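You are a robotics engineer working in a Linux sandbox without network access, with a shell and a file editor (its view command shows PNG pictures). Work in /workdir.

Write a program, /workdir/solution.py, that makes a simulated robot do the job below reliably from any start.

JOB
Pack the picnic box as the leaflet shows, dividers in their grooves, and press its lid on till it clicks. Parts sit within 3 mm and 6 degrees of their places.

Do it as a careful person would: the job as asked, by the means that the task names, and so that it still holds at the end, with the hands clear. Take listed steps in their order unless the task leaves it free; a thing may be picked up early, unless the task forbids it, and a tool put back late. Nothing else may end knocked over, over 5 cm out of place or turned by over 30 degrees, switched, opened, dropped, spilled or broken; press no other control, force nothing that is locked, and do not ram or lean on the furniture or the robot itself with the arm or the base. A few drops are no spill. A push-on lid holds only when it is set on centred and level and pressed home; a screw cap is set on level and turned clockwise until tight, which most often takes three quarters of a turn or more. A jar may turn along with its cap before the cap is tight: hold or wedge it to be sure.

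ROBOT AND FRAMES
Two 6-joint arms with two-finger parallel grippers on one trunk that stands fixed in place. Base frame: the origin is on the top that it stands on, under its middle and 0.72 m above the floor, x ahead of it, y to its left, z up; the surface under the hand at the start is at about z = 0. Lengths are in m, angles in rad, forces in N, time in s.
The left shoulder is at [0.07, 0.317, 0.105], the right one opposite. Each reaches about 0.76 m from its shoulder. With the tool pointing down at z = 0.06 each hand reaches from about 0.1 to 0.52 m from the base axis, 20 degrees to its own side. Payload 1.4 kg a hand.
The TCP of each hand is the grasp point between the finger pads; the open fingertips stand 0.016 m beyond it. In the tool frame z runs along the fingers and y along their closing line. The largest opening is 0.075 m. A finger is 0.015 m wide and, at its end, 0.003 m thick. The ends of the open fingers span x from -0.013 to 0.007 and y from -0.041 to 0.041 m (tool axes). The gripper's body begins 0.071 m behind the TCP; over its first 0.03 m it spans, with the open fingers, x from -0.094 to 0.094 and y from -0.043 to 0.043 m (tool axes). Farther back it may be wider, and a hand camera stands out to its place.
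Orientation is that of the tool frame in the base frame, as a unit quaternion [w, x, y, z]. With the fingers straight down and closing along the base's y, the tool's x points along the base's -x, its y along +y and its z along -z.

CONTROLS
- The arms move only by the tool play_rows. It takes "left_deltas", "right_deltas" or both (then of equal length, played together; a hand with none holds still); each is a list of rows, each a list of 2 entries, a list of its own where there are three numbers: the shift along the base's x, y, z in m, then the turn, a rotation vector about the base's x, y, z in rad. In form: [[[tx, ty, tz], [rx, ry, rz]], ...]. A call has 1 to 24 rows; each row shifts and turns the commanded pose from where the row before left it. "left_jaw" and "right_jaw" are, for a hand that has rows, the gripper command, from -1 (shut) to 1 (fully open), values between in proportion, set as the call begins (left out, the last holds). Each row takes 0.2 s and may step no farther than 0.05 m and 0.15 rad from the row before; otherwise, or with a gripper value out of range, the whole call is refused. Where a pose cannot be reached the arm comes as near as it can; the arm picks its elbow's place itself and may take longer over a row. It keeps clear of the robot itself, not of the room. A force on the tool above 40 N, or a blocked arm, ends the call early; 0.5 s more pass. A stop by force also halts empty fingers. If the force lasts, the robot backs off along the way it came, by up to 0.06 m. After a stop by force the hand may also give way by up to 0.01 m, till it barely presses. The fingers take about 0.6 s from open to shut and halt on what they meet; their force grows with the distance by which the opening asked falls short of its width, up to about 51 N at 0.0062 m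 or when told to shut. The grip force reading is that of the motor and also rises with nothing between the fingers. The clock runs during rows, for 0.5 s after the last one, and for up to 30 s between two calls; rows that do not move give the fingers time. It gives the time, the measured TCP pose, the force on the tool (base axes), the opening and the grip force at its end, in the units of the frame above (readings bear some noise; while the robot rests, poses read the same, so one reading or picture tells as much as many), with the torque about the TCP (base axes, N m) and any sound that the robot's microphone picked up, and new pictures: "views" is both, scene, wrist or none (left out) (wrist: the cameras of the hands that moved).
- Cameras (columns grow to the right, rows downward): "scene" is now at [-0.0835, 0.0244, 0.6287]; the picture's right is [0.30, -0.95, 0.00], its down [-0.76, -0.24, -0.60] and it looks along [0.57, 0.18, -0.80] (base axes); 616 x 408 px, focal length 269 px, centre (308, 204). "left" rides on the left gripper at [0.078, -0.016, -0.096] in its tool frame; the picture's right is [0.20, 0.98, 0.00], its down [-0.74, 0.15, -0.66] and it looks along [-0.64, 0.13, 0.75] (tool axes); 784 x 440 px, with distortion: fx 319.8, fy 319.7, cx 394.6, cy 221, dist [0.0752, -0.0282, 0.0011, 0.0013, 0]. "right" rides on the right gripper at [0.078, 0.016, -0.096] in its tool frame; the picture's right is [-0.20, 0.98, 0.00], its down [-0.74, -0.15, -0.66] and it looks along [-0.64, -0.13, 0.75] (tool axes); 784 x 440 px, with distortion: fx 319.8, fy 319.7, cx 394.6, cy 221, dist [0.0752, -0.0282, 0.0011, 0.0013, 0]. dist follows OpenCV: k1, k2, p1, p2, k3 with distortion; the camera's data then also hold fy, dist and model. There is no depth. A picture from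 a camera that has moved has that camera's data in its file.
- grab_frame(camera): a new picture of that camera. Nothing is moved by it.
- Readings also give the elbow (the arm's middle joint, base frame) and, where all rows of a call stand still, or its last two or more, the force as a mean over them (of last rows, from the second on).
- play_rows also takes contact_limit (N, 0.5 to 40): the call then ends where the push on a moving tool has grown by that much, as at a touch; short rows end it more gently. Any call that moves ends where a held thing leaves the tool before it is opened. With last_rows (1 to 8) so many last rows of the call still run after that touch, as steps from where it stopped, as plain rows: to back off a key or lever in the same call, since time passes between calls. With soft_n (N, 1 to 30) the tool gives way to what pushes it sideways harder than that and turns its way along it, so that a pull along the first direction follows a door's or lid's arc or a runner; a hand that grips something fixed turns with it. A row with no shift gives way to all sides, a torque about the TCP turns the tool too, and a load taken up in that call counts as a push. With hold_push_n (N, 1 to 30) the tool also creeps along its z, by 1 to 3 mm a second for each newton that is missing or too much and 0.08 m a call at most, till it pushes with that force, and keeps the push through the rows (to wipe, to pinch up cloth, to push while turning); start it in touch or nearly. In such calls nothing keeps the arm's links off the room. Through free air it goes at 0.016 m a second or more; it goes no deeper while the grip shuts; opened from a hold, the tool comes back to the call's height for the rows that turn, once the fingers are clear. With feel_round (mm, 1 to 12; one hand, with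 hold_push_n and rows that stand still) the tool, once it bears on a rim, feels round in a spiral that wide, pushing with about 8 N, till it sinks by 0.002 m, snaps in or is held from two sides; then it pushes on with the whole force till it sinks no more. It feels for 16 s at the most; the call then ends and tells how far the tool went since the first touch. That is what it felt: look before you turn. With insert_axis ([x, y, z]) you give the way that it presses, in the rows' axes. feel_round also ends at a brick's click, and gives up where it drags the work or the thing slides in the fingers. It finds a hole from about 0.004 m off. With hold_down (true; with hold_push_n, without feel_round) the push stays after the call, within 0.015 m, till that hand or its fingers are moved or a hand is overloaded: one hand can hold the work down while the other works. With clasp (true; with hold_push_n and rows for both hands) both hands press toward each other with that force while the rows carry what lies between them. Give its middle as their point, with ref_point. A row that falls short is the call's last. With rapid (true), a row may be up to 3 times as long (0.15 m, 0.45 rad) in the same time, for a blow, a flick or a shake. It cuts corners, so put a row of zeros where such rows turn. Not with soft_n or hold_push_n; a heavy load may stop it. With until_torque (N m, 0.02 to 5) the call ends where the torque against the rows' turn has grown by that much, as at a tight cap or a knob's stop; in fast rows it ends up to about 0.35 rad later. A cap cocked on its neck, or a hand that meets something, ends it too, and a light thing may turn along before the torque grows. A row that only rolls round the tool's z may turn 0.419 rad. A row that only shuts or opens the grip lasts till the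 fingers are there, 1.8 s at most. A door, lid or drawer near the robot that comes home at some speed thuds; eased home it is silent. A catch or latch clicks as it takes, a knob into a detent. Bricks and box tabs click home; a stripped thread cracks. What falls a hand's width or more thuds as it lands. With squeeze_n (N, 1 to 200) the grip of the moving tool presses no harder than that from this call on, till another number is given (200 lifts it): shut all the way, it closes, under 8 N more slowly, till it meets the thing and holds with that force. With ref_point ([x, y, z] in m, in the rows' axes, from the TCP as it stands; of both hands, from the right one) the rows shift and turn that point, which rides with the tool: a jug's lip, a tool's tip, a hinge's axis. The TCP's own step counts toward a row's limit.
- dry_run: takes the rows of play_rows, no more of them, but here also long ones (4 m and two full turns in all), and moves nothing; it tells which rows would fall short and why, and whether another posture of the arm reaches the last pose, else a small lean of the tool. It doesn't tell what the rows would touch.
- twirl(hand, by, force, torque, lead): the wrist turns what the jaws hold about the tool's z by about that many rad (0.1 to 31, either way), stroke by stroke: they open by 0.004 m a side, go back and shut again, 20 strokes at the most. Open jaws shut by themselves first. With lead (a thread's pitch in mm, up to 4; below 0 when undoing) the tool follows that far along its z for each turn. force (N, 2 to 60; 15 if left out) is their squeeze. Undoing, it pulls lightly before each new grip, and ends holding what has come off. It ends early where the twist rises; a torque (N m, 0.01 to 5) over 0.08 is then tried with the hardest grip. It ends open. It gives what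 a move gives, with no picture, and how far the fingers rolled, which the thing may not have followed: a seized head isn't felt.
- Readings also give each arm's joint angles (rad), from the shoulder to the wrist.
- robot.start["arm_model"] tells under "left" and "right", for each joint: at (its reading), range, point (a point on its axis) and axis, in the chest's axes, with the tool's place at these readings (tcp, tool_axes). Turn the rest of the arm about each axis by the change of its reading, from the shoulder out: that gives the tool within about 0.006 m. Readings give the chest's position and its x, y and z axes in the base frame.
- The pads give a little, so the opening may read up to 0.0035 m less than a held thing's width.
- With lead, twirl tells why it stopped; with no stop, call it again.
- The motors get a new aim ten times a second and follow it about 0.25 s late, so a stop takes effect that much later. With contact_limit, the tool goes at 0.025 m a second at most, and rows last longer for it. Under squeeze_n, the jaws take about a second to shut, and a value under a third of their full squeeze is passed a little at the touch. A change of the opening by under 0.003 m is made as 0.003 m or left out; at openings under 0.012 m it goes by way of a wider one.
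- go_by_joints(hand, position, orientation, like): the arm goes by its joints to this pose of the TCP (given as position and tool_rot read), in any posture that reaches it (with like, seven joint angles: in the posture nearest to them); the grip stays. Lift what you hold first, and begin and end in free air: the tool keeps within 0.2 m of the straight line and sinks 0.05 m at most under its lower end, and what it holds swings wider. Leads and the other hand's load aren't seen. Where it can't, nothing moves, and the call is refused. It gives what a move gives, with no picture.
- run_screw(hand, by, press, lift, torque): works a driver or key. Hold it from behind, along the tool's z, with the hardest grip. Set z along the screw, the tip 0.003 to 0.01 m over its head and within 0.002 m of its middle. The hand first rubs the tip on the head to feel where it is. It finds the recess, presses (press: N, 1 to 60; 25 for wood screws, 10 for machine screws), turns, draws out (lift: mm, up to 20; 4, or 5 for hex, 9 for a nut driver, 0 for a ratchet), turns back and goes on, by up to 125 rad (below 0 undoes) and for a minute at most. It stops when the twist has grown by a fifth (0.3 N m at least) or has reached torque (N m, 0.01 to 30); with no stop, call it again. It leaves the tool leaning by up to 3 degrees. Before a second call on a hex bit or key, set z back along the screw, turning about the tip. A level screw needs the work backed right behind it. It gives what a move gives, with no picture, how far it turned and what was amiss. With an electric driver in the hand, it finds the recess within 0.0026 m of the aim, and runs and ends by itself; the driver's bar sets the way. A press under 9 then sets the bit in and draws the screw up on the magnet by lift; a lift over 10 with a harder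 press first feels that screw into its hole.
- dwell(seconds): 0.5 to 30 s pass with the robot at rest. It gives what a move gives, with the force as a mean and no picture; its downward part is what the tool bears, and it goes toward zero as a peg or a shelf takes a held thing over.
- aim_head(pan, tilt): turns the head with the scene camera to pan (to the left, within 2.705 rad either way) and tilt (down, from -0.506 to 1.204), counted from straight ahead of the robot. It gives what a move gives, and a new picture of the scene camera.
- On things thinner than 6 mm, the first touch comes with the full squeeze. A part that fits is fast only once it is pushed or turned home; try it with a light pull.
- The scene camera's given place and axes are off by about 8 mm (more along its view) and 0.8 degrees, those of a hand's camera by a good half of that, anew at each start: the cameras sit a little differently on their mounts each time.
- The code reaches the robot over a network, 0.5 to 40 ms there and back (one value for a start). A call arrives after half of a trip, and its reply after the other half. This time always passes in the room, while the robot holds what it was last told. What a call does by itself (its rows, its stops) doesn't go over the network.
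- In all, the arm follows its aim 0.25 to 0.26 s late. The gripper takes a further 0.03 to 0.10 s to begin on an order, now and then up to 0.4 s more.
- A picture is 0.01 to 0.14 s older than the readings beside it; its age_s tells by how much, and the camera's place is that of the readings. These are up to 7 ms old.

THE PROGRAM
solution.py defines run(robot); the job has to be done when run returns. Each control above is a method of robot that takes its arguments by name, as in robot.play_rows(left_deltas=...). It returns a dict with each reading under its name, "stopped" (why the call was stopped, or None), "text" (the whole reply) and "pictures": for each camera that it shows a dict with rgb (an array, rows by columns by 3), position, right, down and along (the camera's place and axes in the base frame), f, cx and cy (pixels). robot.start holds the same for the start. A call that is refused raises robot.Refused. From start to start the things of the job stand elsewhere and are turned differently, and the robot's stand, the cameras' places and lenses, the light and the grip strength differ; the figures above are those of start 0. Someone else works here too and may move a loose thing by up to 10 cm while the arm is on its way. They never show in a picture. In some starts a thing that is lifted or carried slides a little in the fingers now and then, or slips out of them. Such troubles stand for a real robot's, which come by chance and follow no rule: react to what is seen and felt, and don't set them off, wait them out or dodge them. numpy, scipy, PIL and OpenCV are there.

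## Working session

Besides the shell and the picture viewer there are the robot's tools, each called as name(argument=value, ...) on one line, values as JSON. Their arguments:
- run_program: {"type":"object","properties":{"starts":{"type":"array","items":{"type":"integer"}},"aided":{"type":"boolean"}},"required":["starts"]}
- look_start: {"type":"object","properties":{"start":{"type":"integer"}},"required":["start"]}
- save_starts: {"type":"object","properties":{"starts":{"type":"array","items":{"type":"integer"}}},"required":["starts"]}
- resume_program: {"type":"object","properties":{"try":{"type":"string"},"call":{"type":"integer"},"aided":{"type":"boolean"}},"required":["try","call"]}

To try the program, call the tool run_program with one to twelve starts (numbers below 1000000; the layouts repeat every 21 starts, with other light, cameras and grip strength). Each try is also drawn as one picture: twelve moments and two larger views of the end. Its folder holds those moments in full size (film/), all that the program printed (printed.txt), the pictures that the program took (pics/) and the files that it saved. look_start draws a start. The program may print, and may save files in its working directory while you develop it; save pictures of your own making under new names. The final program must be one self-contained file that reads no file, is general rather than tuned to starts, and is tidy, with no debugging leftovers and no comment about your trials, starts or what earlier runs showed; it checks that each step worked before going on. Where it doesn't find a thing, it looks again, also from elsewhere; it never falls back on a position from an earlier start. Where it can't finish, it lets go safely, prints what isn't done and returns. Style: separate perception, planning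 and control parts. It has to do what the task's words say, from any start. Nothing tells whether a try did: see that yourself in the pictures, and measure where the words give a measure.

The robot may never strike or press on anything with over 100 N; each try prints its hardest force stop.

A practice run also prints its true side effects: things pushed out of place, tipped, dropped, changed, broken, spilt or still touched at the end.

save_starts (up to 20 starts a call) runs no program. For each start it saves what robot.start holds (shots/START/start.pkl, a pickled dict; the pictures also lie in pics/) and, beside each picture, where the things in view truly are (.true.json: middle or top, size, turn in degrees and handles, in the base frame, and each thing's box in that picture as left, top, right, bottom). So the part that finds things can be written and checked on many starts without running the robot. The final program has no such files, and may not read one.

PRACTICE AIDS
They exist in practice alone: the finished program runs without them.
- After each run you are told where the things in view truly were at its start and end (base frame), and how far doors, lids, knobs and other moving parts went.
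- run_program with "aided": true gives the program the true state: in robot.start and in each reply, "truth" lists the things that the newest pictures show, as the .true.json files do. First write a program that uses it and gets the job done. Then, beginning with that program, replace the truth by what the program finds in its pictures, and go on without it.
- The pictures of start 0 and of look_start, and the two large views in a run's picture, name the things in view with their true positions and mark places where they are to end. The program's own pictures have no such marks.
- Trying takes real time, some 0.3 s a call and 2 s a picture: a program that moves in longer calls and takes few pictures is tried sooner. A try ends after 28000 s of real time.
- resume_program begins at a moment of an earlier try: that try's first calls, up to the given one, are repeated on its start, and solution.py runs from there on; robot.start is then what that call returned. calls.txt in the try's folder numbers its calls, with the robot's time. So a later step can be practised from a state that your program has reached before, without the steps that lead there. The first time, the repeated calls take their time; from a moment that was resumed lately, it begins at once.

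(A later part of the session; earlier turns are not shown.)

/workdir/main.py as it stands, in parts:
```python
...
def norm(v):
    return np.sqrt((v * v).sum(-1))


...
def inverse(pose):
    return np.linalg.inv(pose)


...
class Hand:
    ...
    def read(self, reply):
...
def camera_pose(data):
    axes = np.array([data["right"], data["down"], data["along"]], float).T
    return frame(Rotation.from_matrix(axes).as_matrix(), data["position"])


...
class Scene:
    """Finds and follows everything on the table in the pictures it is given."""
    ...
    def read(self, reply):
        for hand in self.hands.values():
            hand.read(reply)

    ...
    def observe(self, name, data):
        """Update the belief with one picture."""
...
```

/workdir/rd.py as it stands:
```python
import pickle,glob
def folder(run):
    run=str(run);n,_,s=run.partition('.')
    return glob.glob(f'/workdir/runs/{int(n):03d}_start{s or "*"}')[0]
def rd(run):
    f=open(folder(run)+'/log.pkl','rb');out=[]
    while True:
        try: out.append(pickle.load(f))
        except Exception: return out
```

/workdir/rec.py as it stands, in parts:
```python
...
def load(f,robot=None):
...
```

View /workdir/v/a.png

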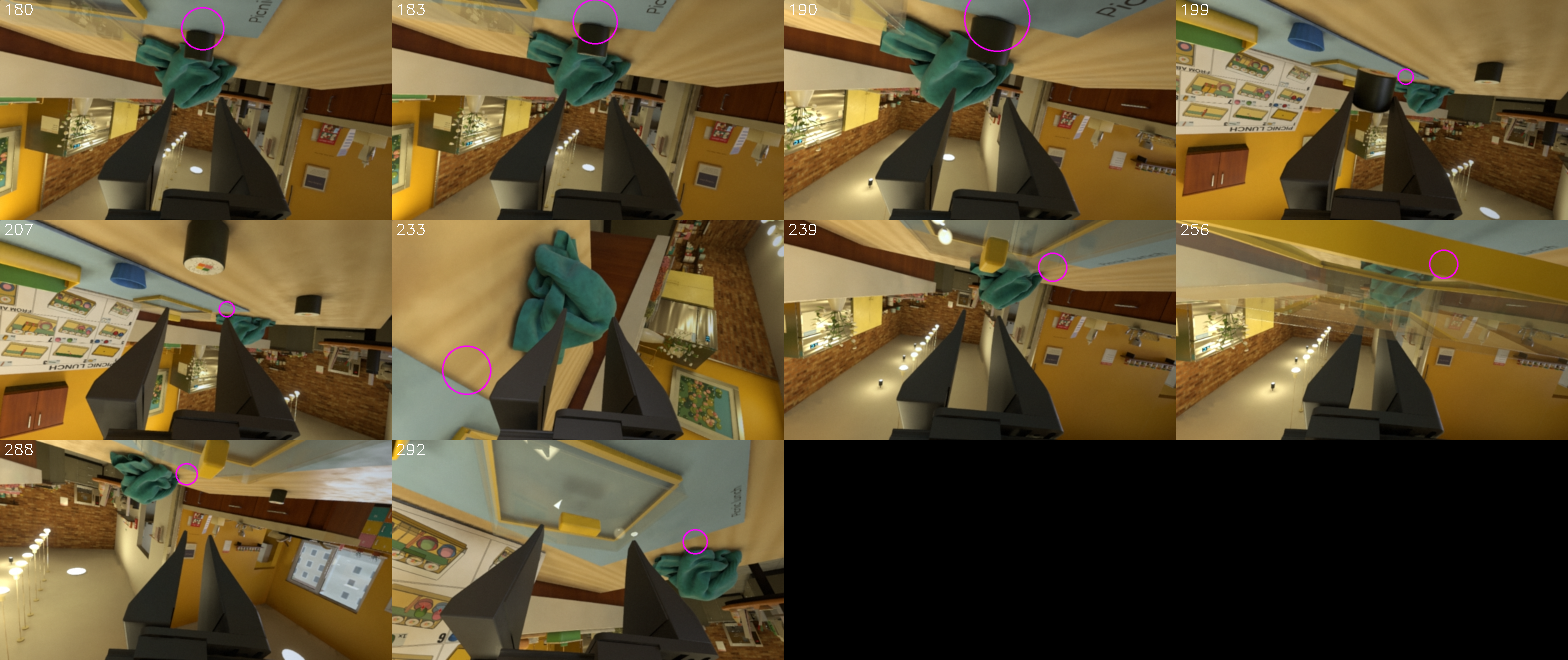

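```bash
cd /workdir && grep -n "teal" src/*.py | cut -c1-200; grep -n "def paint" -A28 src/c_image.py; grep -n "^def fit" -A50 src/c_image.py | cut -c1-170; grep -n "^ROLL" -A3 src/b_parts.py; grep -n "^CLOTH" -A1 src/b_parts.py; grep -n "^PAINTS" -A18 src/*.py | cut -c1-200
```

```text
src/b_parts.py:20:    "teal": ((140, 150, 180, 190), (-3, -2, -0.45, -0.3), (0.08, 0.15, 0.7, 0.9)),
src/d_scene.py:718:        patches = [(area, points.mean(0)) for points, area in self._blobs(self.picture.paint("teal") > 0.5, 0.025, 60)
23:    def paint(self, name):
24-        """How well each pixel matches the paint, from 0 to 1."""
25-        if name not in self._paints:
26-            match = np.ones(self.raw.shape[:2], "f4")
27-            for channel, bounds in zip(self.hsv, PAINTS[name]):
28-                if bounds:
29-                    a, b, c, d = bounds
30-                    match *= np.minimum((channel - a) / (b - a), (d - channel) / (d - c)).clip(0, 1)
31-            self._paints[name] = match
32-        return self._paints[name]
33-
34-    def pixels(self, points):
35-        """Pixels of points given in the camera's frame."""
36-        xy = points[..., :2] / points[..., 2:].clip(1e-4)
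37-        x, y = xy[..., 0], xy[..., 1]
38-        k1, k2, p1, p2, k3 = self.dist
39-        r2 = np.minimum(x * x + y * y, self.field)
40-        tangential = np.stack([2 * p1 * x * y + p2 * (r2 + 2 * x * x), p1 * (r2 + 2 * y * y) + 2 * p2 * x * y], -1)
41-        radial = 1 + r2 * (k1 + r2 * (k2 + r2 * k3))
42-        return (xy * radial[..., None] + tangential * (r2 < self.field)[..., None]) * self.focal + self.centre
43-
44-    def rays(self, pixels):
45-        flat = ((pixels - self.centre) / self.focal).reshape(-1, 1, 2).astype(float)
46-        xy = cv2.undistortPoints(flat, np.eye(3), self.dist).reshape(-1, 2)
47-        return np.c_[xy, np.ones(len(xy))]
48-
49-    def shows(self, pixels, border=4):
50-        return ((pixels > border) & (pixels < self.size - 1 - border)).all(-1)
51-
--
148:    def paint_at(self, pixels):
149-        """The match of each point's own paint at pixels shaped (points, any, 2)."""
150-        match = np.zeros(pixels.shape[:2], "f4")
151-        for name in set(self.paints):
152-            rows = self.paints == name
153-            match[rows] = probe(self.picture.paint(name), pixels[rows])
154-        return match
155-
156-    def contrast(self, offsets, gap):
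157-        """How well the outline parts its paint from the rest when moved by each offset."""
158-        pixels, across = self.pixels[:, None] + offsets, self.normals[:, None] * gap
159-        inside, outside = self.paint_at(pixels - across), self.paint_at(pixels + across)
160-        if self.blends:
161-            step = probe(self.picture.rgb, pixels - across) - probe(self.picture.rgb, pixels + across)
162-            outside *= 1 - 0.6 * inside * (norm(step) / 20).clip(0, 1)
163-        return (inside - outside).mean(0)
164-
165-    def slopes(self, pose):
166-        """How far each point moves outward, in pixels, per twist of the thing."""
167-        moves = np.concatenate([np.broadcast_to(np.eye(3)[:, None], (3, len(self), 3)),
168-                                np.cross(np.eye(3)[:, None], self.points)])
169-        moved = self.picture.pixels(carry(pose, self.points + 1e-5 * moves))
170-        return ((moved - self.picture.pixels(carry(pose, self.points))) * self.normals).sum(-1).T / 1e-5
171-
172-    def edges(self, reach):
173-        """The likeliest edge within reach pixels of each point: its pixel and its strength."""
174-        limit = np.ceil(reach.max()) + 2
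175-        steps = np.arange(-limit, limit + 0.1, 0.5)
176-        lines = self.pixels[:, None] + self.normals[:, None] * steps[:, None]
227:def fit(picture, solids, expected, covariance, others, start=None, rounds=6, puff=0.25):
228-    """Fit an outline to the edges in a picture, given a Gaussian belief about its pose; it may swell by some pixels."""
229-    pose = expected if start is None else start
230-    prior = np.zeros((7, 7))
231-    prior[:6, :6], prior[6, 6] = np.linalg.inv(covariance + 1e-12 * np.eye(6)), 1 / puff ** 2
232-    widest, swell, match = 60.0 if start is None else 10.0, 0.0, None
233-    for _ in range(rounds):
234-        outline = Outline(picture, solids, pose, others)
235-        if len(outline) < 8:
236-            return None
237-        slopes = outline.slopes(pose)
238-        reach = (3 * np.sqrt(((slopes @ covariance) * slopes).sum(1)) + 1.5).clip(2.5, widest)
239-        edges, strength = outline.edges(reach)
240-        slopes = np.c_[slopes, np.ones(len(outline))]
241-        for scale in np.geomspace(reach.mean() / 2, max(reach.mean() / 8, 0.35), 5):
242-            miss = ((edges - picture.pixels(carry(pose, outline.points))) * outline.normals).sum(1) - swell
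243-            weight = strength / (1 + (miss / scale) ** 2 / 2) ** 2 / (0.3 + scale) ** 2
244-            information, pull = slopes.T @ (slopes * weight[:, None]), slopes.T @ (weight * miss)
245-            away = np.r_[twist_of(inverse(expected) @ pose), swell]
246-            step = np.linalg.solve(information + prior, pull - prior @ away)
247-            pose, swell = pose @ twisted(step[:6]), swell + step[6]
248-        pull += information @ away
249-        share = information[:6, 6] / (information[6, 6] + prior[6, 6])
250-        match = Match(pose, information[:6, :6] - np.outer(share, information[6, :6]), pull[:6] - share * pull[6],
251-                      np.mean((strength > 0.1) & (abs(miss) < 1.0)), np.mean((strength > 0.1) / (1 + (miss / 0.4) ** 2)),
252-                      outline.contrast(np.zeros((1, 2)), 1.5)[0], len(outline))
253-        match.dbg = outline, edges, strength, miss, swell  #DEV
254-        if reach.max() <= 2.5 and abs(slopes @ step).max() < 0.15:
255-            break
256-        widest = max(2.5, min(widest, reach.max()) / 2.2)
257-    return match
258-
259-
260-def swirl_score(picture, pose):
261-    """How well the line on an omelette's visible face follows a spiral that ends at the slice's top."""
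262-    angle = np.linspace(0, 14, 240)
263-    radius, face = (2 + angle) * MM, -np.sign(pose[:3, 0] @ pose[:3, 3]) * OMELETTE.half[0]
264-    spirals = [np.stack([face + 0 * angle, hand * radius * np.cos(angle) + y, 0.665 * radius * np.sin(angle) + z], -1)
265-               for hand in (-1, 1) for y in np.linspace(-1.5, 1.5, 7) * MM for z in np.linspace(-0.8, 0.8, 5) * MM]
266-    light = picture.rgb.sum(-1) + 30
267-    line = (1 - light / cv2.GaussianBlur(light, (0, 0), 2)).clip(-0.08, 0.08)
268-    return (probe(line, picture.pixels(carry(pose, np.array(spirals) + OMELETTE.middle))) @ radius).max() / radius.sum() / 0.08
269-
270-
166:ROLL = Kind("roll", [block("dark", 17.85, 17.85, 0, 29.75, 17.85, 0.4, capped=True), lathe("rice", [(29.65, 16.9), (29.75, 16.9)])],
167-            True, (90,), (17, 21, 23, 25))
168-BLUE_CUP, RED_CUP = cup("blue cup", "blue"), cup("red cup", "red")
169-PINK_CAKE, GREEN_CAKE = cake("pink cake", "pink"), cake("green cake", "lime")
158:CLOTH = Kind("cloth", [block("clear", 65, 65, 0, 45, 65, 20)], True)
159-RIBS = [(89.6, 19, 2.4, 4.5), (-89.6, 19, 2.4, 4.5), (15.8, 12.2, 4.5, 2.8), (15.8, -63.5, 4.5, 2.5)]
src/b_parts.py:6:PAINTS = {
src/b_parts.py-7-    "mat": (None, (-0.6, -0.45, 0.2, 0.33), (0.15, 0.25, 0.85, 1.0)),
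src/b_parts.py-8-    "paper": (None, (-0.3, -0.2, 0.25, 0.38), (0.4, 0.55, 2, 3)),
src/b_parts.py-9-    "rice": (None, (-0.3, -0.2, 0.36, 0.5), (0.3, 0.45, 2, 3)),
src/b_parts.py-10-    "grey": (None, (-0.6, -0.4, 0.5, 1.0), (-1, 0, 0.33, 0.48)),
src/b_parts.py-11-    "dark": (None, None, (-1, 0, 0.2, 0.32)),
src/b_parts.py-12-    "yellow": ((31, 37, 58, 66), (0.5, 0.68, 2, 3), (0.12, 0.22, 2, 3)),
src/b_parts.py-13-    "shell": ((28, 35, 58, 68), (0.22, 0.45, 2, 3), (0.12, 0.22, 2, 3)),
src/b_parts.py-14-    "rim": ((25, 33, 60, 75), (0.12, 0.5, 2, 3), (0.2, 0.32, 2, 3)),
src/b_parts.py-15-    "orange": ((12, 18, 29, 34), (0.62, 0.76, 2, 3), (0.15, 0.28, 2, 3)),
src/b_parts.py-16-    "red": ((-20, -10, 12, 19), (0.5, 0.64, 2, 3), (0.1, 0.2, 2, 3)),
src/b_parts.py-17-    "pink": ((-30, -15, 14, 23), (0.15, 0.25, 0.56, 0.68), (0.14, 0.28, 2, 3)),
src/b_parts.py-18-    "lime": ((55, 63, 90, 105), (0.25, 0.38, 0.8, 0.95), (0.1, 0.2, 2, 3)),
src/b_parts.py-19-    "green": ((58, 68, 125, 140), (0.35, 0.52, 2, 3), (0.06, 0.12, 0.65, 0.85)),
src/b_parts.py-20-    "teal": ((140, 150, 180, 190), (-3, -2, -0.45, -0.3), (0.08, 0.15, 0.7, 0.9)),
src/b_parts.py-21-    "blue": ((180, 195, 235, 250), (-3, -2, -0.28, -0.15), (0.05, 0.1, 0.55, 0.7)),
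src/b_parts.py-22-}
src/b_parts.py-23-SHADES = {"rice": 1, "dark": -1, "grey": -1, "blue": -1}    # paints that are lighter or darker than what lies round them
src/b_parts.py-24-MAT_COLOUR, LID_VEIL = np.array([150.0, 160.0, 160.0]), np.array([60.0, 58.0, 55.0])
```

```bash
cd /workdir && cat > a.py <<'EOF'
import json,glob,cv2,rec,time
from main import *
from rd import rd
np.set_printoptions(linewidth=200,suppress=True,precision=1)
st=dict(rd('42.165')[0][3])
def pic(f):
    d=json.load(open(f+'.json'));d['rgb']=cv2.imread(f+'.png')[...,::-1].copy();return d
D='runs/043_start207/pics/'
st['pictures']={k:pic(D+'000_'+k) for k in('left','right','scene')}
sc=Scene(st);sc.observe('scene',st['pictures']['scene'])
def show(n): print(n,[(tuple((t.middle*1e3).round().astype(int).tolist()),int(t.sure),int(t.lost)) if t.known else None for t in sc.parts[2:6]],[f'{k} {m.support:.2f}/{m.count} c{m.contrast:.2f}' for k,m in sc.fits if m and 'roll' in k])
show(0);print('cloth',sc.cloth.middle*1e3)
h=sc.hands['left'];mount=h.camera.base
def look(n):
    d=pic(D+'%03d_left'%n);r=camera_pose(d)@inverse(mount);x,y,z,w=Rotation.from_matrix(r[:3,:3]).as_quat()
    h.read({'left_tool_rot':[w,x,y,z],'left_position':r[:3,3],'left_wrist_force':[0,0,0],'left_gripper_force':0,'left_grip_width':W.get(n,.04)})
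    sc.observe('left',d);show(n)
W={4:.075,8:.075}
N=[int(f.split('/')[-1][:3]) for f in sorted(glob.glob(D+'*_left.png'))];print([f[-13:-4] for f in sorted(glob.glob(D+'*_scene.png'))])
for n in (4,8,): look(n)
for n in (180,183,187,190): look(n)
sc.focus=min([t for t in sc.parts[2:6] if t.known],key=lambda t:norm(t.middle-sc.cloth.middle))
for n in (233,236): look(n)
EOF
python3 a.py
```

```text
0 [((682, 642, 21), 0, 0), ((566, 523, 24), 0, 0), ((367, 589, 18), 0, 0), ((760, 745, 18), 0, 0)] ['roll found 1.94 1.00/22 c0.94', 'roll found 1.82 1.00/25 c0.82', 'roll found 1.78 1.00/25 c0.78', 'roll found 1.39 0.86/21 c0.53']
cloth [832.8 727.9  22.5]
['000_scene']
4 [((673, 651, 21), 0, 0), ((559, 529, 24), 0, 0), ((359, 593, 18), 0, 0), ((750, 754, 18), 0, 0)] []Traceback (most recent call last):
  File "/workdir/a.py", line 20, in <module>
    for n in (4,8,): look(n)
                     ~~~~^^^
  File "/workdir/a.py", line 15, in look
    d=pic(D+'%03d_left'%n);r=camera_pose(d)@inverse(mount);x,y,z,w=Rotation.from_matrix(r[:3,:3]).as_quat()
  File "/workdir/a.py", line 7, in pic
    d=json.load(open(f+'.json'));d['rgb']=cv2.imread(f+'.png')[...,::-1].copy();return d
                ~~~~^^^^^^^^^^^
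FileNotFoundError: [Errno 2] No such file or directory: 'runs/043_start207/pics/008_left.json'
```

```bash
cd /workdir && ls && cmp solution.py sol_043.py && wc -l src/*.py solution.py && cat a.py
```

```text
__pycache__
a.py
b.py
ba0.py
bias.py
bt.py
build.py
cal.py
cb.py
chk.py
col.py
crop.py
dev.py
e.py
e.txt
e2.txt
eh.py
er.py
es.py
ev
ev.py
fin.py
fing.py
fit0.py
held.py
inh.py
jt.py
jw.py
lag.py
lag2.py
ld.py
lg.py
lg.sh
main.py
mon.txt
mont.py
nips.py
pics
pk.py
probe.py
rd.py
rec.py
rect.py
rel.py
replay.py
runs
rv.py
sheet.py
shots
smoke.py
snap.py
sol_043.py
sol_rec.py
solution.py
solution_fallback.py
src
src_bak1
src_bak2
src_bak3
src_bak4
src_bak5
start0
sub.py
sv.py
t_fing.py
t_fing2.py
t_log.py
t_plan.py
t_scene.py
tr.py
tune.py
v
viz.py
x_drag.py
x_haul.py
x_nip.py
zm.py
zoom.py
    91 src/a_geom.py
   266 src/b_parts.py
   270 src/c_image.py
   731 src/d_scene.py
   459 src/e_plan.py
   668 src/f_control.py
  2438 solution.py
  4923 total
import json,glob,cv2,rec,time
from main import *
from rd import rd
np.set_printoptions(linewidth=200,suppress=True,precision=1)
st=dict(rd('42.165')[0][3])
def pic(f):
    d=json.load(open(f+'.json'));d['rgb']=cv2.imread(f+'.png')[...,::-1].copy();return d
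D='runs/043_start207/pics/'
st['pictures']={k:pic(D+'000_'+k) for k in('left','right','scene')}
sc=Scene(st);sc.observe('scene',st['pictures']['scene'])
def show(n): print(n,[(tuple((t.middle*1e3).round().astype(int).tolist()),int(t.sure),int(t.lost)) if t.known else None for t in sc.parts[2:6]],[f'{k} {m.support:.2f}/{m.count} c{m.contrast:.2f}' for k,m in sc.fits if m and 'roll' in k])
show(0);print('cloth',sc.cloth.middle*1e3)
h=sc.hands['left'];mount=h.camera.base
def look(n):
    d=pic(D+'%03d_left'%n);r=camera_pose(d)@inverse(mount);x,y,z,w=Rotation.from_matrix(r[:3,:3]).as_quat()
    h.read({'left_tool_rot':[w,x,y,z],'left_position':r[:3,3],'left_wrist_force':[0,0,0],'left_gripper_force':0,'left_grip_width':W.get(n,.04)})
    sc.observe('left',d);show(n)
W={4:.075,8:.075}
N=[int(f.split('/')[-1][:3]) for f in sorted(glob.glob(D+'*_left.png'))];print([f[-13:-4] for f in sorted(glob.glob(D+'*_scene.png'))])
for n in (4,8,): look(n)
for n in (180,183,187,190): look(n)
sc.focus=min([t for t in sc.parts[2:6] if t.known],key=lambda t:norm(t.middle-sc.cloth.middle))
for n in (233,236): look(n)
```

```bash
cd /workdir && cat src/d_scene.py | head -420
```

```text
# ======================================================================================
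# Perception: one joint belief about the arms, the cameras and the things
# ======================================================================================

class Belief:
    """A Gaussian over all the small errors; each user owns a slot of it."""

    def __init__(self):
        self.mean, self.cov = np.zeros(0), np.zeros((0, 0))

    def claim(self, sigma):
        slot = slice(len(self.mean), len(self.mean) + len(sigma))
        self.mean, self.cov = np.pad(self.mean, (0, len(sigma))), np.pad(self.cov, (0, len(sigma)))
        self.reset(slot, np.diag(sigma ** 2))
        return slot

    def reset(self, slot, covariance):
        self.fade(slot, np.zeros(len(covariance)), covariance)

    def fade(self, slot, keep, covariance):
        self.mean[slot] *= keep
        self.cov[slot] *= keep[:, None]
        self.cov[:, slot] *= keep
        self.cov[slot, slot] += covariance

    def update(self, slopes, information, pull):
        """Take in evidence about slopes @ errors."""
        cross = self.cov @ slopes.T
        gain = cross @ np.linalg.inv(np.eye(len(pull)) + information @ slopes @ cross)
        self.mean += gain @ pull
        self.cov -= gain @ information @ cross.T
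        self.cov = (self.cov + self.cov.T) / 2


class Node:
    """Something with an uncertain pose on its parent; without a parent it is on the table."""

    def __init__(self, belief, parent=None, base=None, sigma=np.zeros(6)):
        self.belief, self.parent, self.base = belief, parent, base
        self.slot = belief.claim(sigma)

    @property
    def local(self):
        return self.base @ twisted(self.belief.mean[self.slot])

    @property
    def pose(self):
        return self.parent.pose @ self.local if self.parent else self.local

    def slopes(self):
        """The twist of this node, about the base frame's origin, per error."""
        slopes = self.parent.slopes() if self.parent else np.zeros((6, len(self.belief.mean)))
        slopes[:, self.slot] += adjoint(self.pose)
        return slopes


class Thing(Node):
    """A part or an obstacle. It is known once found, and sure once seen from close by."""

    def __init__(self, belief, kind):
        super().__init__(belief)
        self.kind, self.solids = kind, kind.solids
        self.sure, self.seen, self.missed = False, -1, -1
        self.handled = False    # whether it has been in a hand
        self.packed = False     # checked in its place, and left alone since
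        self.reversal = 0.0     # the evidence that its top is where its foot is believed to be

    @property
    def known(self):
        return self.base is not None

    @property
    def lost(self):
        return not self.known or self.missed > self.seen

    @property
    def toppled(self):
        return abs(self.pose[2, 2]) < 0.5

    @property
    def middle(self):
        return (self.pose @ shift(*self.kind.middle))[:3, 3]

    def put(self, pose, sigma, parent=None):
        """Start afresh at a pose, with deviations about the middle in the parent's axes."""
        self.parent, self.base = parent, inverse(parent.pose) @ pose if parent else pose
        self.belief.reset(self.slot, doubt(self.kind, self.base, sigma))
        self.solids = self.kind.solids

    def squash(self, factor):
        """Note that the fingers which hold it press it thinner by a factor."""
        axis = self.local[1, :3]
        warp = frame(np.eye(3) + (factor - 1) * np.outer(axis, axis), self.kind.middle)
        self.solids = [solid.warped(warp @ shift(*-self.kind.middle)) for solid in self.kind.solids]

    def reconsider(self):
        """Swap a toppled thing's top and foot if the evidence says so, and tell whether it did."""
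        swap = self.reversal > 0 and self.toppled
        if swap:
            self.put(self.pose @ self.kind.flip, spread(0.7, 2), self.parent)
            self.reversal *= -1
        return swap

    def loosen(self, sigma):
        self.belief.fade(self.slot, np.ones(6), doubt(self.kind, self.base, sigma))


def doubt(kind, pose, sigma):
    change = adjoint(frame(pose[:3, :3].T, kind.middle))
    return change @ np.diag(sigma ** 2) @ change.T


class Hand:
    """Where a tool truly is: its reading, bent by joint offsets, sag, play and the arm's footing."""

    PLAY = np.full(6, 0.2 * DEG)
    MASSES = np.array([1.2, 1.0, 0.4, 1.2])     # upper arm, forearm, wrist, gripper
    SHARES = np.array([[0, .5, .5, 0, 0, 0], [0, 0, .5, .5, 0, 0], [0, 0, 0, 1, 0, 0], [0, 0, 0, 0, 0, 1]])
    BORNE = np.arange(6)[:, None] <= np.array([1, 2, 3, 5])

    def __init__(self, belief, name, start):
        self.belief, self.name, self.parent = belief, name, None
        self.linkage = Linkage(start["arm_model"][name])
        self.footing = belief.claim(spread(7, 0.8))
        self.offsets = belief.claim(np.full(6, 1.5 * DEG))
        self.softness = belief.claim(np.array([0, 3, 4, 10, 10, 10]) * 1e-3)
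        self.play = belief.claim(self.PLAY)
        self.joints = self.width = self.held = self.girth = None
        self.read(start)
        mount = inverse(self.reading) @ camera_pose(start["pictures"][name])
        self.camera = Node(belief, self, mount, spread(np.array([3.3, 3.3, 6]), 0.4))

    def read(self, reply):
        w, *xyz = reply[self.name + "_tool_rot"]
        self.reading = frame(Rotation.from_quat([*xyz, w]).as_matrix(), reply[self.name + "_position"])
        self.force, self.grip = np.array(reply[self.name + "_wrist_force"]), reply[self.name + "_gripper_force"]
        joints, width = self.linkage.joints(self.reading), reply[self.name + "_grip_width"]
        if self.joints is not None:
            moved = (abs(joints - self.joints) - 0.0005).clip(0)
            keep = np.exp(-moved / 0.08)
            self.belief.fade(self.play, keep, np.diag(self.PLAY ** 2 * (1 - keep ** 2 + 0.3 * moved.any())))
        if self.width is None or abs(width - self.width) > 0.25 * MM:
            self.width, self.solids = width, finger_solids(width)
        self.joints = joints
        self.axes, self.loads = self._mechanics(joints)
        self._cache = None, None

    def mistrust(self):
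        """Allow for the arm being bent otherwise than it has seemed so far."""
        for slot, degrees in ((self.offsets, np.ones(6)), (self.play, np.array([0.3, 0.8, 0.8, 0.8, 0.3, 0.3]))):
            self.belief.fade(slot, np.ones(6), np.diag((degrees * DEG) ** 2))
        self.belief.fade(self.footing, np.ones(6), np.diag(spread(3, 0.3) ** 2))

    def _mechanics(self, joints):
        """The joints' unit twists and the torque that gravity puts on each."""
        links = self.linkage.links(joints)
        points = np.stack([link[..., :3, 3] for link in links], -2)
        axes = np.stack([link[..., :3, axis] for link, axis in zip(links, Linkage.AXES)], -2)
        weights = self.SHARES @ points
        weights[..., 3, :] -= 0.07 * axes[..., 5, :]
        levers = weights[..., None, :, :] - points[..., None, :]
        torques = 9.8 * (levers[..., 0] * axes[..., 1:2] - levers[..., 1] * axes[..., 0:1])
        return np.concatenate([np.cross(points, axes), axes], -1), (torques * self.BORNE) @ self.MASSES

    def truth(self, reading):
        """The true tool pose at a reading, or at a stack of them."""
        mean, joints = self.belief.mean, self.linkage.joints(reading)
        bent = joints + mean[self.offsets] + mean[self.play] + mean[self.softness] * self._mechanics(joints)[1]
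        base = shift(*self.linkage.base)
        footing = base @ twisted(mean[self.footing]) @ inverse(base)
        return footing @ self.linkage.tool(bent) @ inverse(self.linkage.tool(joints)) @ reading

    def reading_for(self, pose, rounds=3):
        """The reading at which the tool is truly at a pose."""
        reading = pose
        for _ in range(rounds):
            reading = reading @ inverse(self.truth(reading)) @ pose
        return reading

    @property
    def foot(self):
        return self.linkage.base + self.belief.mean[self.footing][:3]

    @property
    def pose(self):
        key = self.belief.mean.tobytes()
        if self._cache[0] != key:
            self._cache = key, self.truth(self.reading)
        return self._cache[1]

    def slopes(self):
        slopes = np.zeros((6, len(self.belief.mean)))
        slopes[:, self.footing] = adjoint(shift(*self.linkage.base))
        slopes[:, self.offsets] = slopes[:, self.play] = self.axes.T
        slopes[:, self.softness] = self.axes.T * self.loads
        return slopes


def camera_pose(data):
    axes = np.array([data["right"], data["down"], data["along"]], float).T
    return frame(Rotation.from_matrix(axes).as_matrix(), data["position"])


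def heading(pose):
    return np.arctan2(pose[1, 0], pose[0, 0])


def resting(kind, pose, point):
    """The pose moved so that the thing rests on the level of a point, with its middle above that point."""
    points = carry(pose, kind.points)
    middle = carry(pose, kind.middle[None])[0]
    return shift(point[0] - middle[0], point[1] - middle[1], point[2] - points[:, 2].min()) @ pose


def in_sight(kind):
    """How far the hand's camera is trusted with each way of shifting in the fingers.

    It sees a divider edge on, and a squashed cake's outline hardly tells how it leans.
    """
    return np.array([0.2, 1, 0.5, 1, 0.05, 1] if kind in DIVIDERS else [0.7, 1, 1, 1, 0.25, 1] if kind in CAKES else [1] * 6)


def pinched(kind, held, planned):
    """A thing's pose in the tool's frame once the pads have centred it and turned it flat against them."""
    axis = held[:3, :3] @ planned[1, :3]
    if kind.is_round:
        axis = np.array([0, 1, 0]) - held[:3, 2] * held[1, 2]
    swing = np.cross(axis / norm(axis), (0, 1, 0))
    held = shift(*BITE) @ twisted(np.r_[0, 0, 0, swing]) @ shift(*-BITE) @ held
    return shift(y=-carry(held, kind.middle[None])[0, 1]) @ held


class Scene:
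    """Finds and follows everything on the table in the pictures it is given."""

    def __init__(self, start):
        self.belief = belief = Belief()
        self.hands = {name: Hand(belief, name, start) for name in HANDS}
        self.cameras = {name: hand.camera for name, hand in self.hands.items()}
        self.cameras["scene"] = Node(belief, sigma=spread(np.array([8, 8, 14]), 0.9))
        self.gains = dict.fromkeys(self.cameras, np.array([0.95, 1.0, 1.12]))
        self.mat, self.box, self.leaflet, self.rack, self.cloth, self.lid, self.trunk = (
            Thing(belief, kind) for kind in (MAT, BOX, LEAFLET, RACK, CLOTH, LID, TRUNK))
        self.trunk.put(np.eye(4), spread(0.5, 0.01))    # the base frame stands on it
        self.parts = [Thing(belief, kind) for kind, *_ in PLAN]
        self.things = [self.mat, self.box, *self.parts, self.lid, self.leaflet, self.rack, self.cloth, self.trunk]
        self.count, self.focus = 0, None
        self.hints = {}         # by kind, the points where the scene camera has seen its paint
        self.unsearched = np.ones(len(AROUND_MAT))      # the odds that a missing thing has been overlooked there
        self.phantoms = []      # (kind, point) that a close look did not bear out

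    def read(self, reply):
        for hand in self.hands.values():
            hand.read(reply)

    def take(self, hand, thing, planned, width, pose=None):
        """Note that a hand has closed on a thing of some width, about as planned (thing in the tool's frame)."""
        held = pinched(thing.kind, inverse(hand.pose) @ (thing.pose if pose is None else pose), planned)
        turns = np.array([2, 3, 2]) if thing.kind.small else np.array([0.7, 0.7, 0.4])
        thing.put(hand.pose @ held, spread(np.array([1.2, 0.3, 0.7]), turns) * in_sight(thing.kind), hand)
        hand.held, hand.girth, thing.handled = thing, width, True

    def seat(self, hand, level):
        """Note that what a hand holds has been pushed flat against the floor of the box."""
        thing = hand.held
        there = inverse(self.box.pose) @ thing.pose
        pose = self.box.pose @ resting(thing.kind, turn(2, heading(there)), (*carry(there, thing.kind.middle[None])[0, :2], level))
        self.take(hand, thing, inverse(hand.pose) @ pose, hand.girth, pose)

    def leave(self, hand, parent, level):
        """Note that a hand has let go of what it held, on a level in the box or on the table."""
        thing, hand.held = hand.held, None
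        pose, sigma = thing.pose, spread(2, 4)
        if abs(pose[2, 2]) > 0.9:
            upright = turn(2, heading(pose)) @ turn(0, np.pi * (pose[2, 2] < 0))
            pose = resting(thing.kind, upright, (*thing.middle[:2], level))
            sigma = spread(np.array([1.5, 1.5, 0.25]), np.array([1.2, 1.2, 3]) * (1 if thing.kind.small else 0.4))
        thing.put(pose, sigma, parent)
        if parent:
            self.jostle()

    def settle(self, thing, pose):
        """Note that a divider is held by its grooves, at a pose that they fix."""
        thing.put(pose, spread(np.array([0.3, 0.3, 0.1]), np.array([0.5, 0.5, 0.2])), self.box)

    def lose(self, thing):
        """Note that a thing is no longer where it was believed to be."""
        if isinstance(thing.parent, Hand):
            thing.parent.held = None
            thing.put(resting(thing.kind, thing.pose, thing.middle * (1, 1, 0)), spread(20, 20))
        if thing.sure:
            self.unsearched = 1 + 9.0 * (norm(carry(self.mat.pose, AROUND_MAT) - thing.middle) < 0.13)
        thing.sure, thing.seen, thing.missed = False, -1, self.count

    def refute(self, thing):
        """Note that what was taken for a thing from afar is something else."""
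        self.phantoms += [(thing.kind, thing.middle)] if thing.known else []
        self.lose(thing)
        if thing is not self.box:
            thing.parent = thing.base = None

    def shows(self, thing):
        """Whether the last picture showed a thing where it is now believed to be."""
        return thing.seen == self.count

    def jostle(self):
        """Allow for the box, and for what is in it, having been touched."""
        self.box.loosen(spread(np.array([0.6, 0.6, 0]), np.array([0, 0, 0.3])))
        for thing in self.parts:
            if thing.parent is self.box and thing.kind.small:
                thing.loosen(spread(np.array([0.4, 0.4, 0.1]), np.array([0.3, 0.3, 1])))

    def observe(self, name, data):
        """Update the belief with one picture."""
        self.count += 1
        for hand, thing in ((hand, hand.held) for hand in self.hands.values() if hand.held):
            thing.loosen(spread(np.array([0.2, 0.05, 0.2]), np.array([0.1, 0.5, 0.1])) * in_sight(thing.kind))
            if not thing.kind.squeeze:
                thing.squash(np.clip((hand.width + 0.4 * MM) / hand.girth, 0.6, 1) ** (0.5 if thing.kind in CAKES else 1))
        self.picture, self.camera = Picture(data, self.gains[name]), self.cameras[name]
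        self.close = name != "scene"
        self.fits = []  #DEV
        if not self.close:
            self.camera.base = camera_pose(data)
            if not self.mat.known:
                self._find_mat()
        if not self.mat.known or (self.close and not self.leaflet.known):
            return
        if self._balance(name):
            self.picture = Picture(data, self.gains[name])
        self._calibrate()
        self._regain()
        plain = self.picture
        boxed = Picture(data, self.gains[name], LID_VEIL) if self._under_lid() else plain
        for thing in (self.mat, self.box, *self.parts, self.lid):
            self.picture = boxed if self.box in (thing, thing.parent) and thing is not self.lid else plain
            if thing.known and (thing.sure or (not thing.lost and (not self.close or thing in (self.mat, self.box)))):
                self._follow(thing)
        self._anchor()
        if not self.close and not self.leaflet.known:
            self._find_surroundings()
        sought = [t for t in (self.box, self.lid, *self.parts)
                  if (t.lost or (self.close and not t.sure)) and not isinstance(t.parent, Hand)]
        for kind in dict.fromkeys(t.kind for t in sought):
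            self._search([t for t in sought if t.kind is kind])
        if not self.rack.sure:
            self._find_rack()
        for thing in self.parts:
            if thing.kind.small and not (thing.sure or thing.lost or thing.parent) and self._displaced(thing):
                self.refute(thing)
        for thing in self.parts:
            if self.close and self.shows(thing) and thing.toppled and not isinstance(thing.parent, Hand):
                thing.reversal += self._weigh_ends(thing)
        if self.focus and self.focus.lost:
            self._note_searched()

    # ---- what a picture should show ---------------------------------------------------

    def _others(self, *but):
        """Everything else that can hide a thing, as (solid, pose in the camera's frame)."""
        view = inverse(self.camera.pose)
        nodes = [t for t in self.things if t.known and t is not self.mat] + list(self.hands.values())
        nodes = [node for node in nodes if node not in but]
        poses = [view @ node.pose for node in nodes]
        return [(solid, pose) for node, pose in zip(nodes, poses) for solid in node.solids if solid.paint != "clear"]

    def _under_lid(self):
        """Whether the box is seen through the lid's dome."""
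        view = inverse(self.camera.pose)
        return (self.lid.parent is not None and self.box.known
                and hidden(carry(view, self.box.middle[None]), [(LID.solids[-1], view @ self.lid.pose)], 0.0)[0])

    def _limbs(self):
        view = inverse(self.camera.pose)
        return [(solid, view @ hand.linkage.links(hand.joints)[link]) for hand in self.hands.values() for link, solid in LIMBS]

    def _relation(self, node):
        """A node's pose in the camera's frame, its twist per error, and that twist's covariance."""
        slopes = adjoint(inverse(node.pose)) @ (node.slopes() - self.camera.slopes())
        return inverse(self.camera.pose) @ node.pose, slopes, slopes @ self.belief.cov @ slopes.T

    def _on_level(self, pixels, height):
        """Where the sight lines through pixels meet a level plane."""
        eye = self.camera.pose
        rays = self.picture.rays(np.asarray(pixels, float)) @ eye[:3, :3].T
        return eye[:3, 3] + rays * ((height - eye[2, 3]) / rays[:, 2:].clip(max=-1e-3))

    def _blobs(self, mask, height, least):
        """The patches of a mask, each as a sample of its points on a level plane and its area there."""
        count, labels, stats, _ = cv2.connectedComponentsWithStats(mask.astype("u1"))
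        for label in range(1, count):
            x, y, width, rows, size = stats[label]
            if size >= least:
                pixels = np.argwhere(labels[y:y + rows, x:x + width] == label)[::size // 1500 + 1, ::-1] + (x, y)
                points = self._on_level(pixels, height)
                depth = carry(inverse(self.camera.pose), points)[:, 2].mean()
                yield points, size * (depth / self.picture.focal[0]) ** 2

    def _balance(self, name):
        """Set the camera's white balance from the bare mat; tells whether it changed."""
        grid = np.stack(np.meshgrid(np.arange(-0.38, 0.39, 0.01), np.arange(-0.13, 0.14, 0.01), [0.006]), -1)
        points = carry(inverse(self.camera.pose) @ self.mat.pose, grid.reshape(-1, 3))
        points = points[self.picture.shows(self.picture.pixels(points))]
        points = points[~hidden(points, self._others(self.mat), 8 * MM)]
        pixels = self.picture.pixels(points)[None]
        bare = probe(self.picture.paint("mat"), pixels)[0] > 0.2 if len(points) else np.zeros(0, bool)
        if bare.sum() < 120:
            return False
        gain = MAT_COLOUR / np.median(probe(self.picture.raw, pixels)[0][bare], axis=0)
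        changed = abs(gain / self.gains[name] - 1).max() > 0.05
        self.gains[name] = (gain + self.gains[name]) / 2 if self.close and not changed else gain
        return changed

    # ---- following known things -------------------------------------------------------

    def _accept(self, match, slopes, pose, middle, radius, fault=0.12 * MM):
        """Fuse a match, allowing for small faults of the shape and the lens."""
        blur = fault + 0.15 * norm((pose @ shift(*middle))[:3, 3]) / self.picture.focal[0]
        change = adjoint(shift(*middle))
        floor = change @ np.diag(np.repeat([blur, blur / radius], 3) ** 2) @ change.T
```

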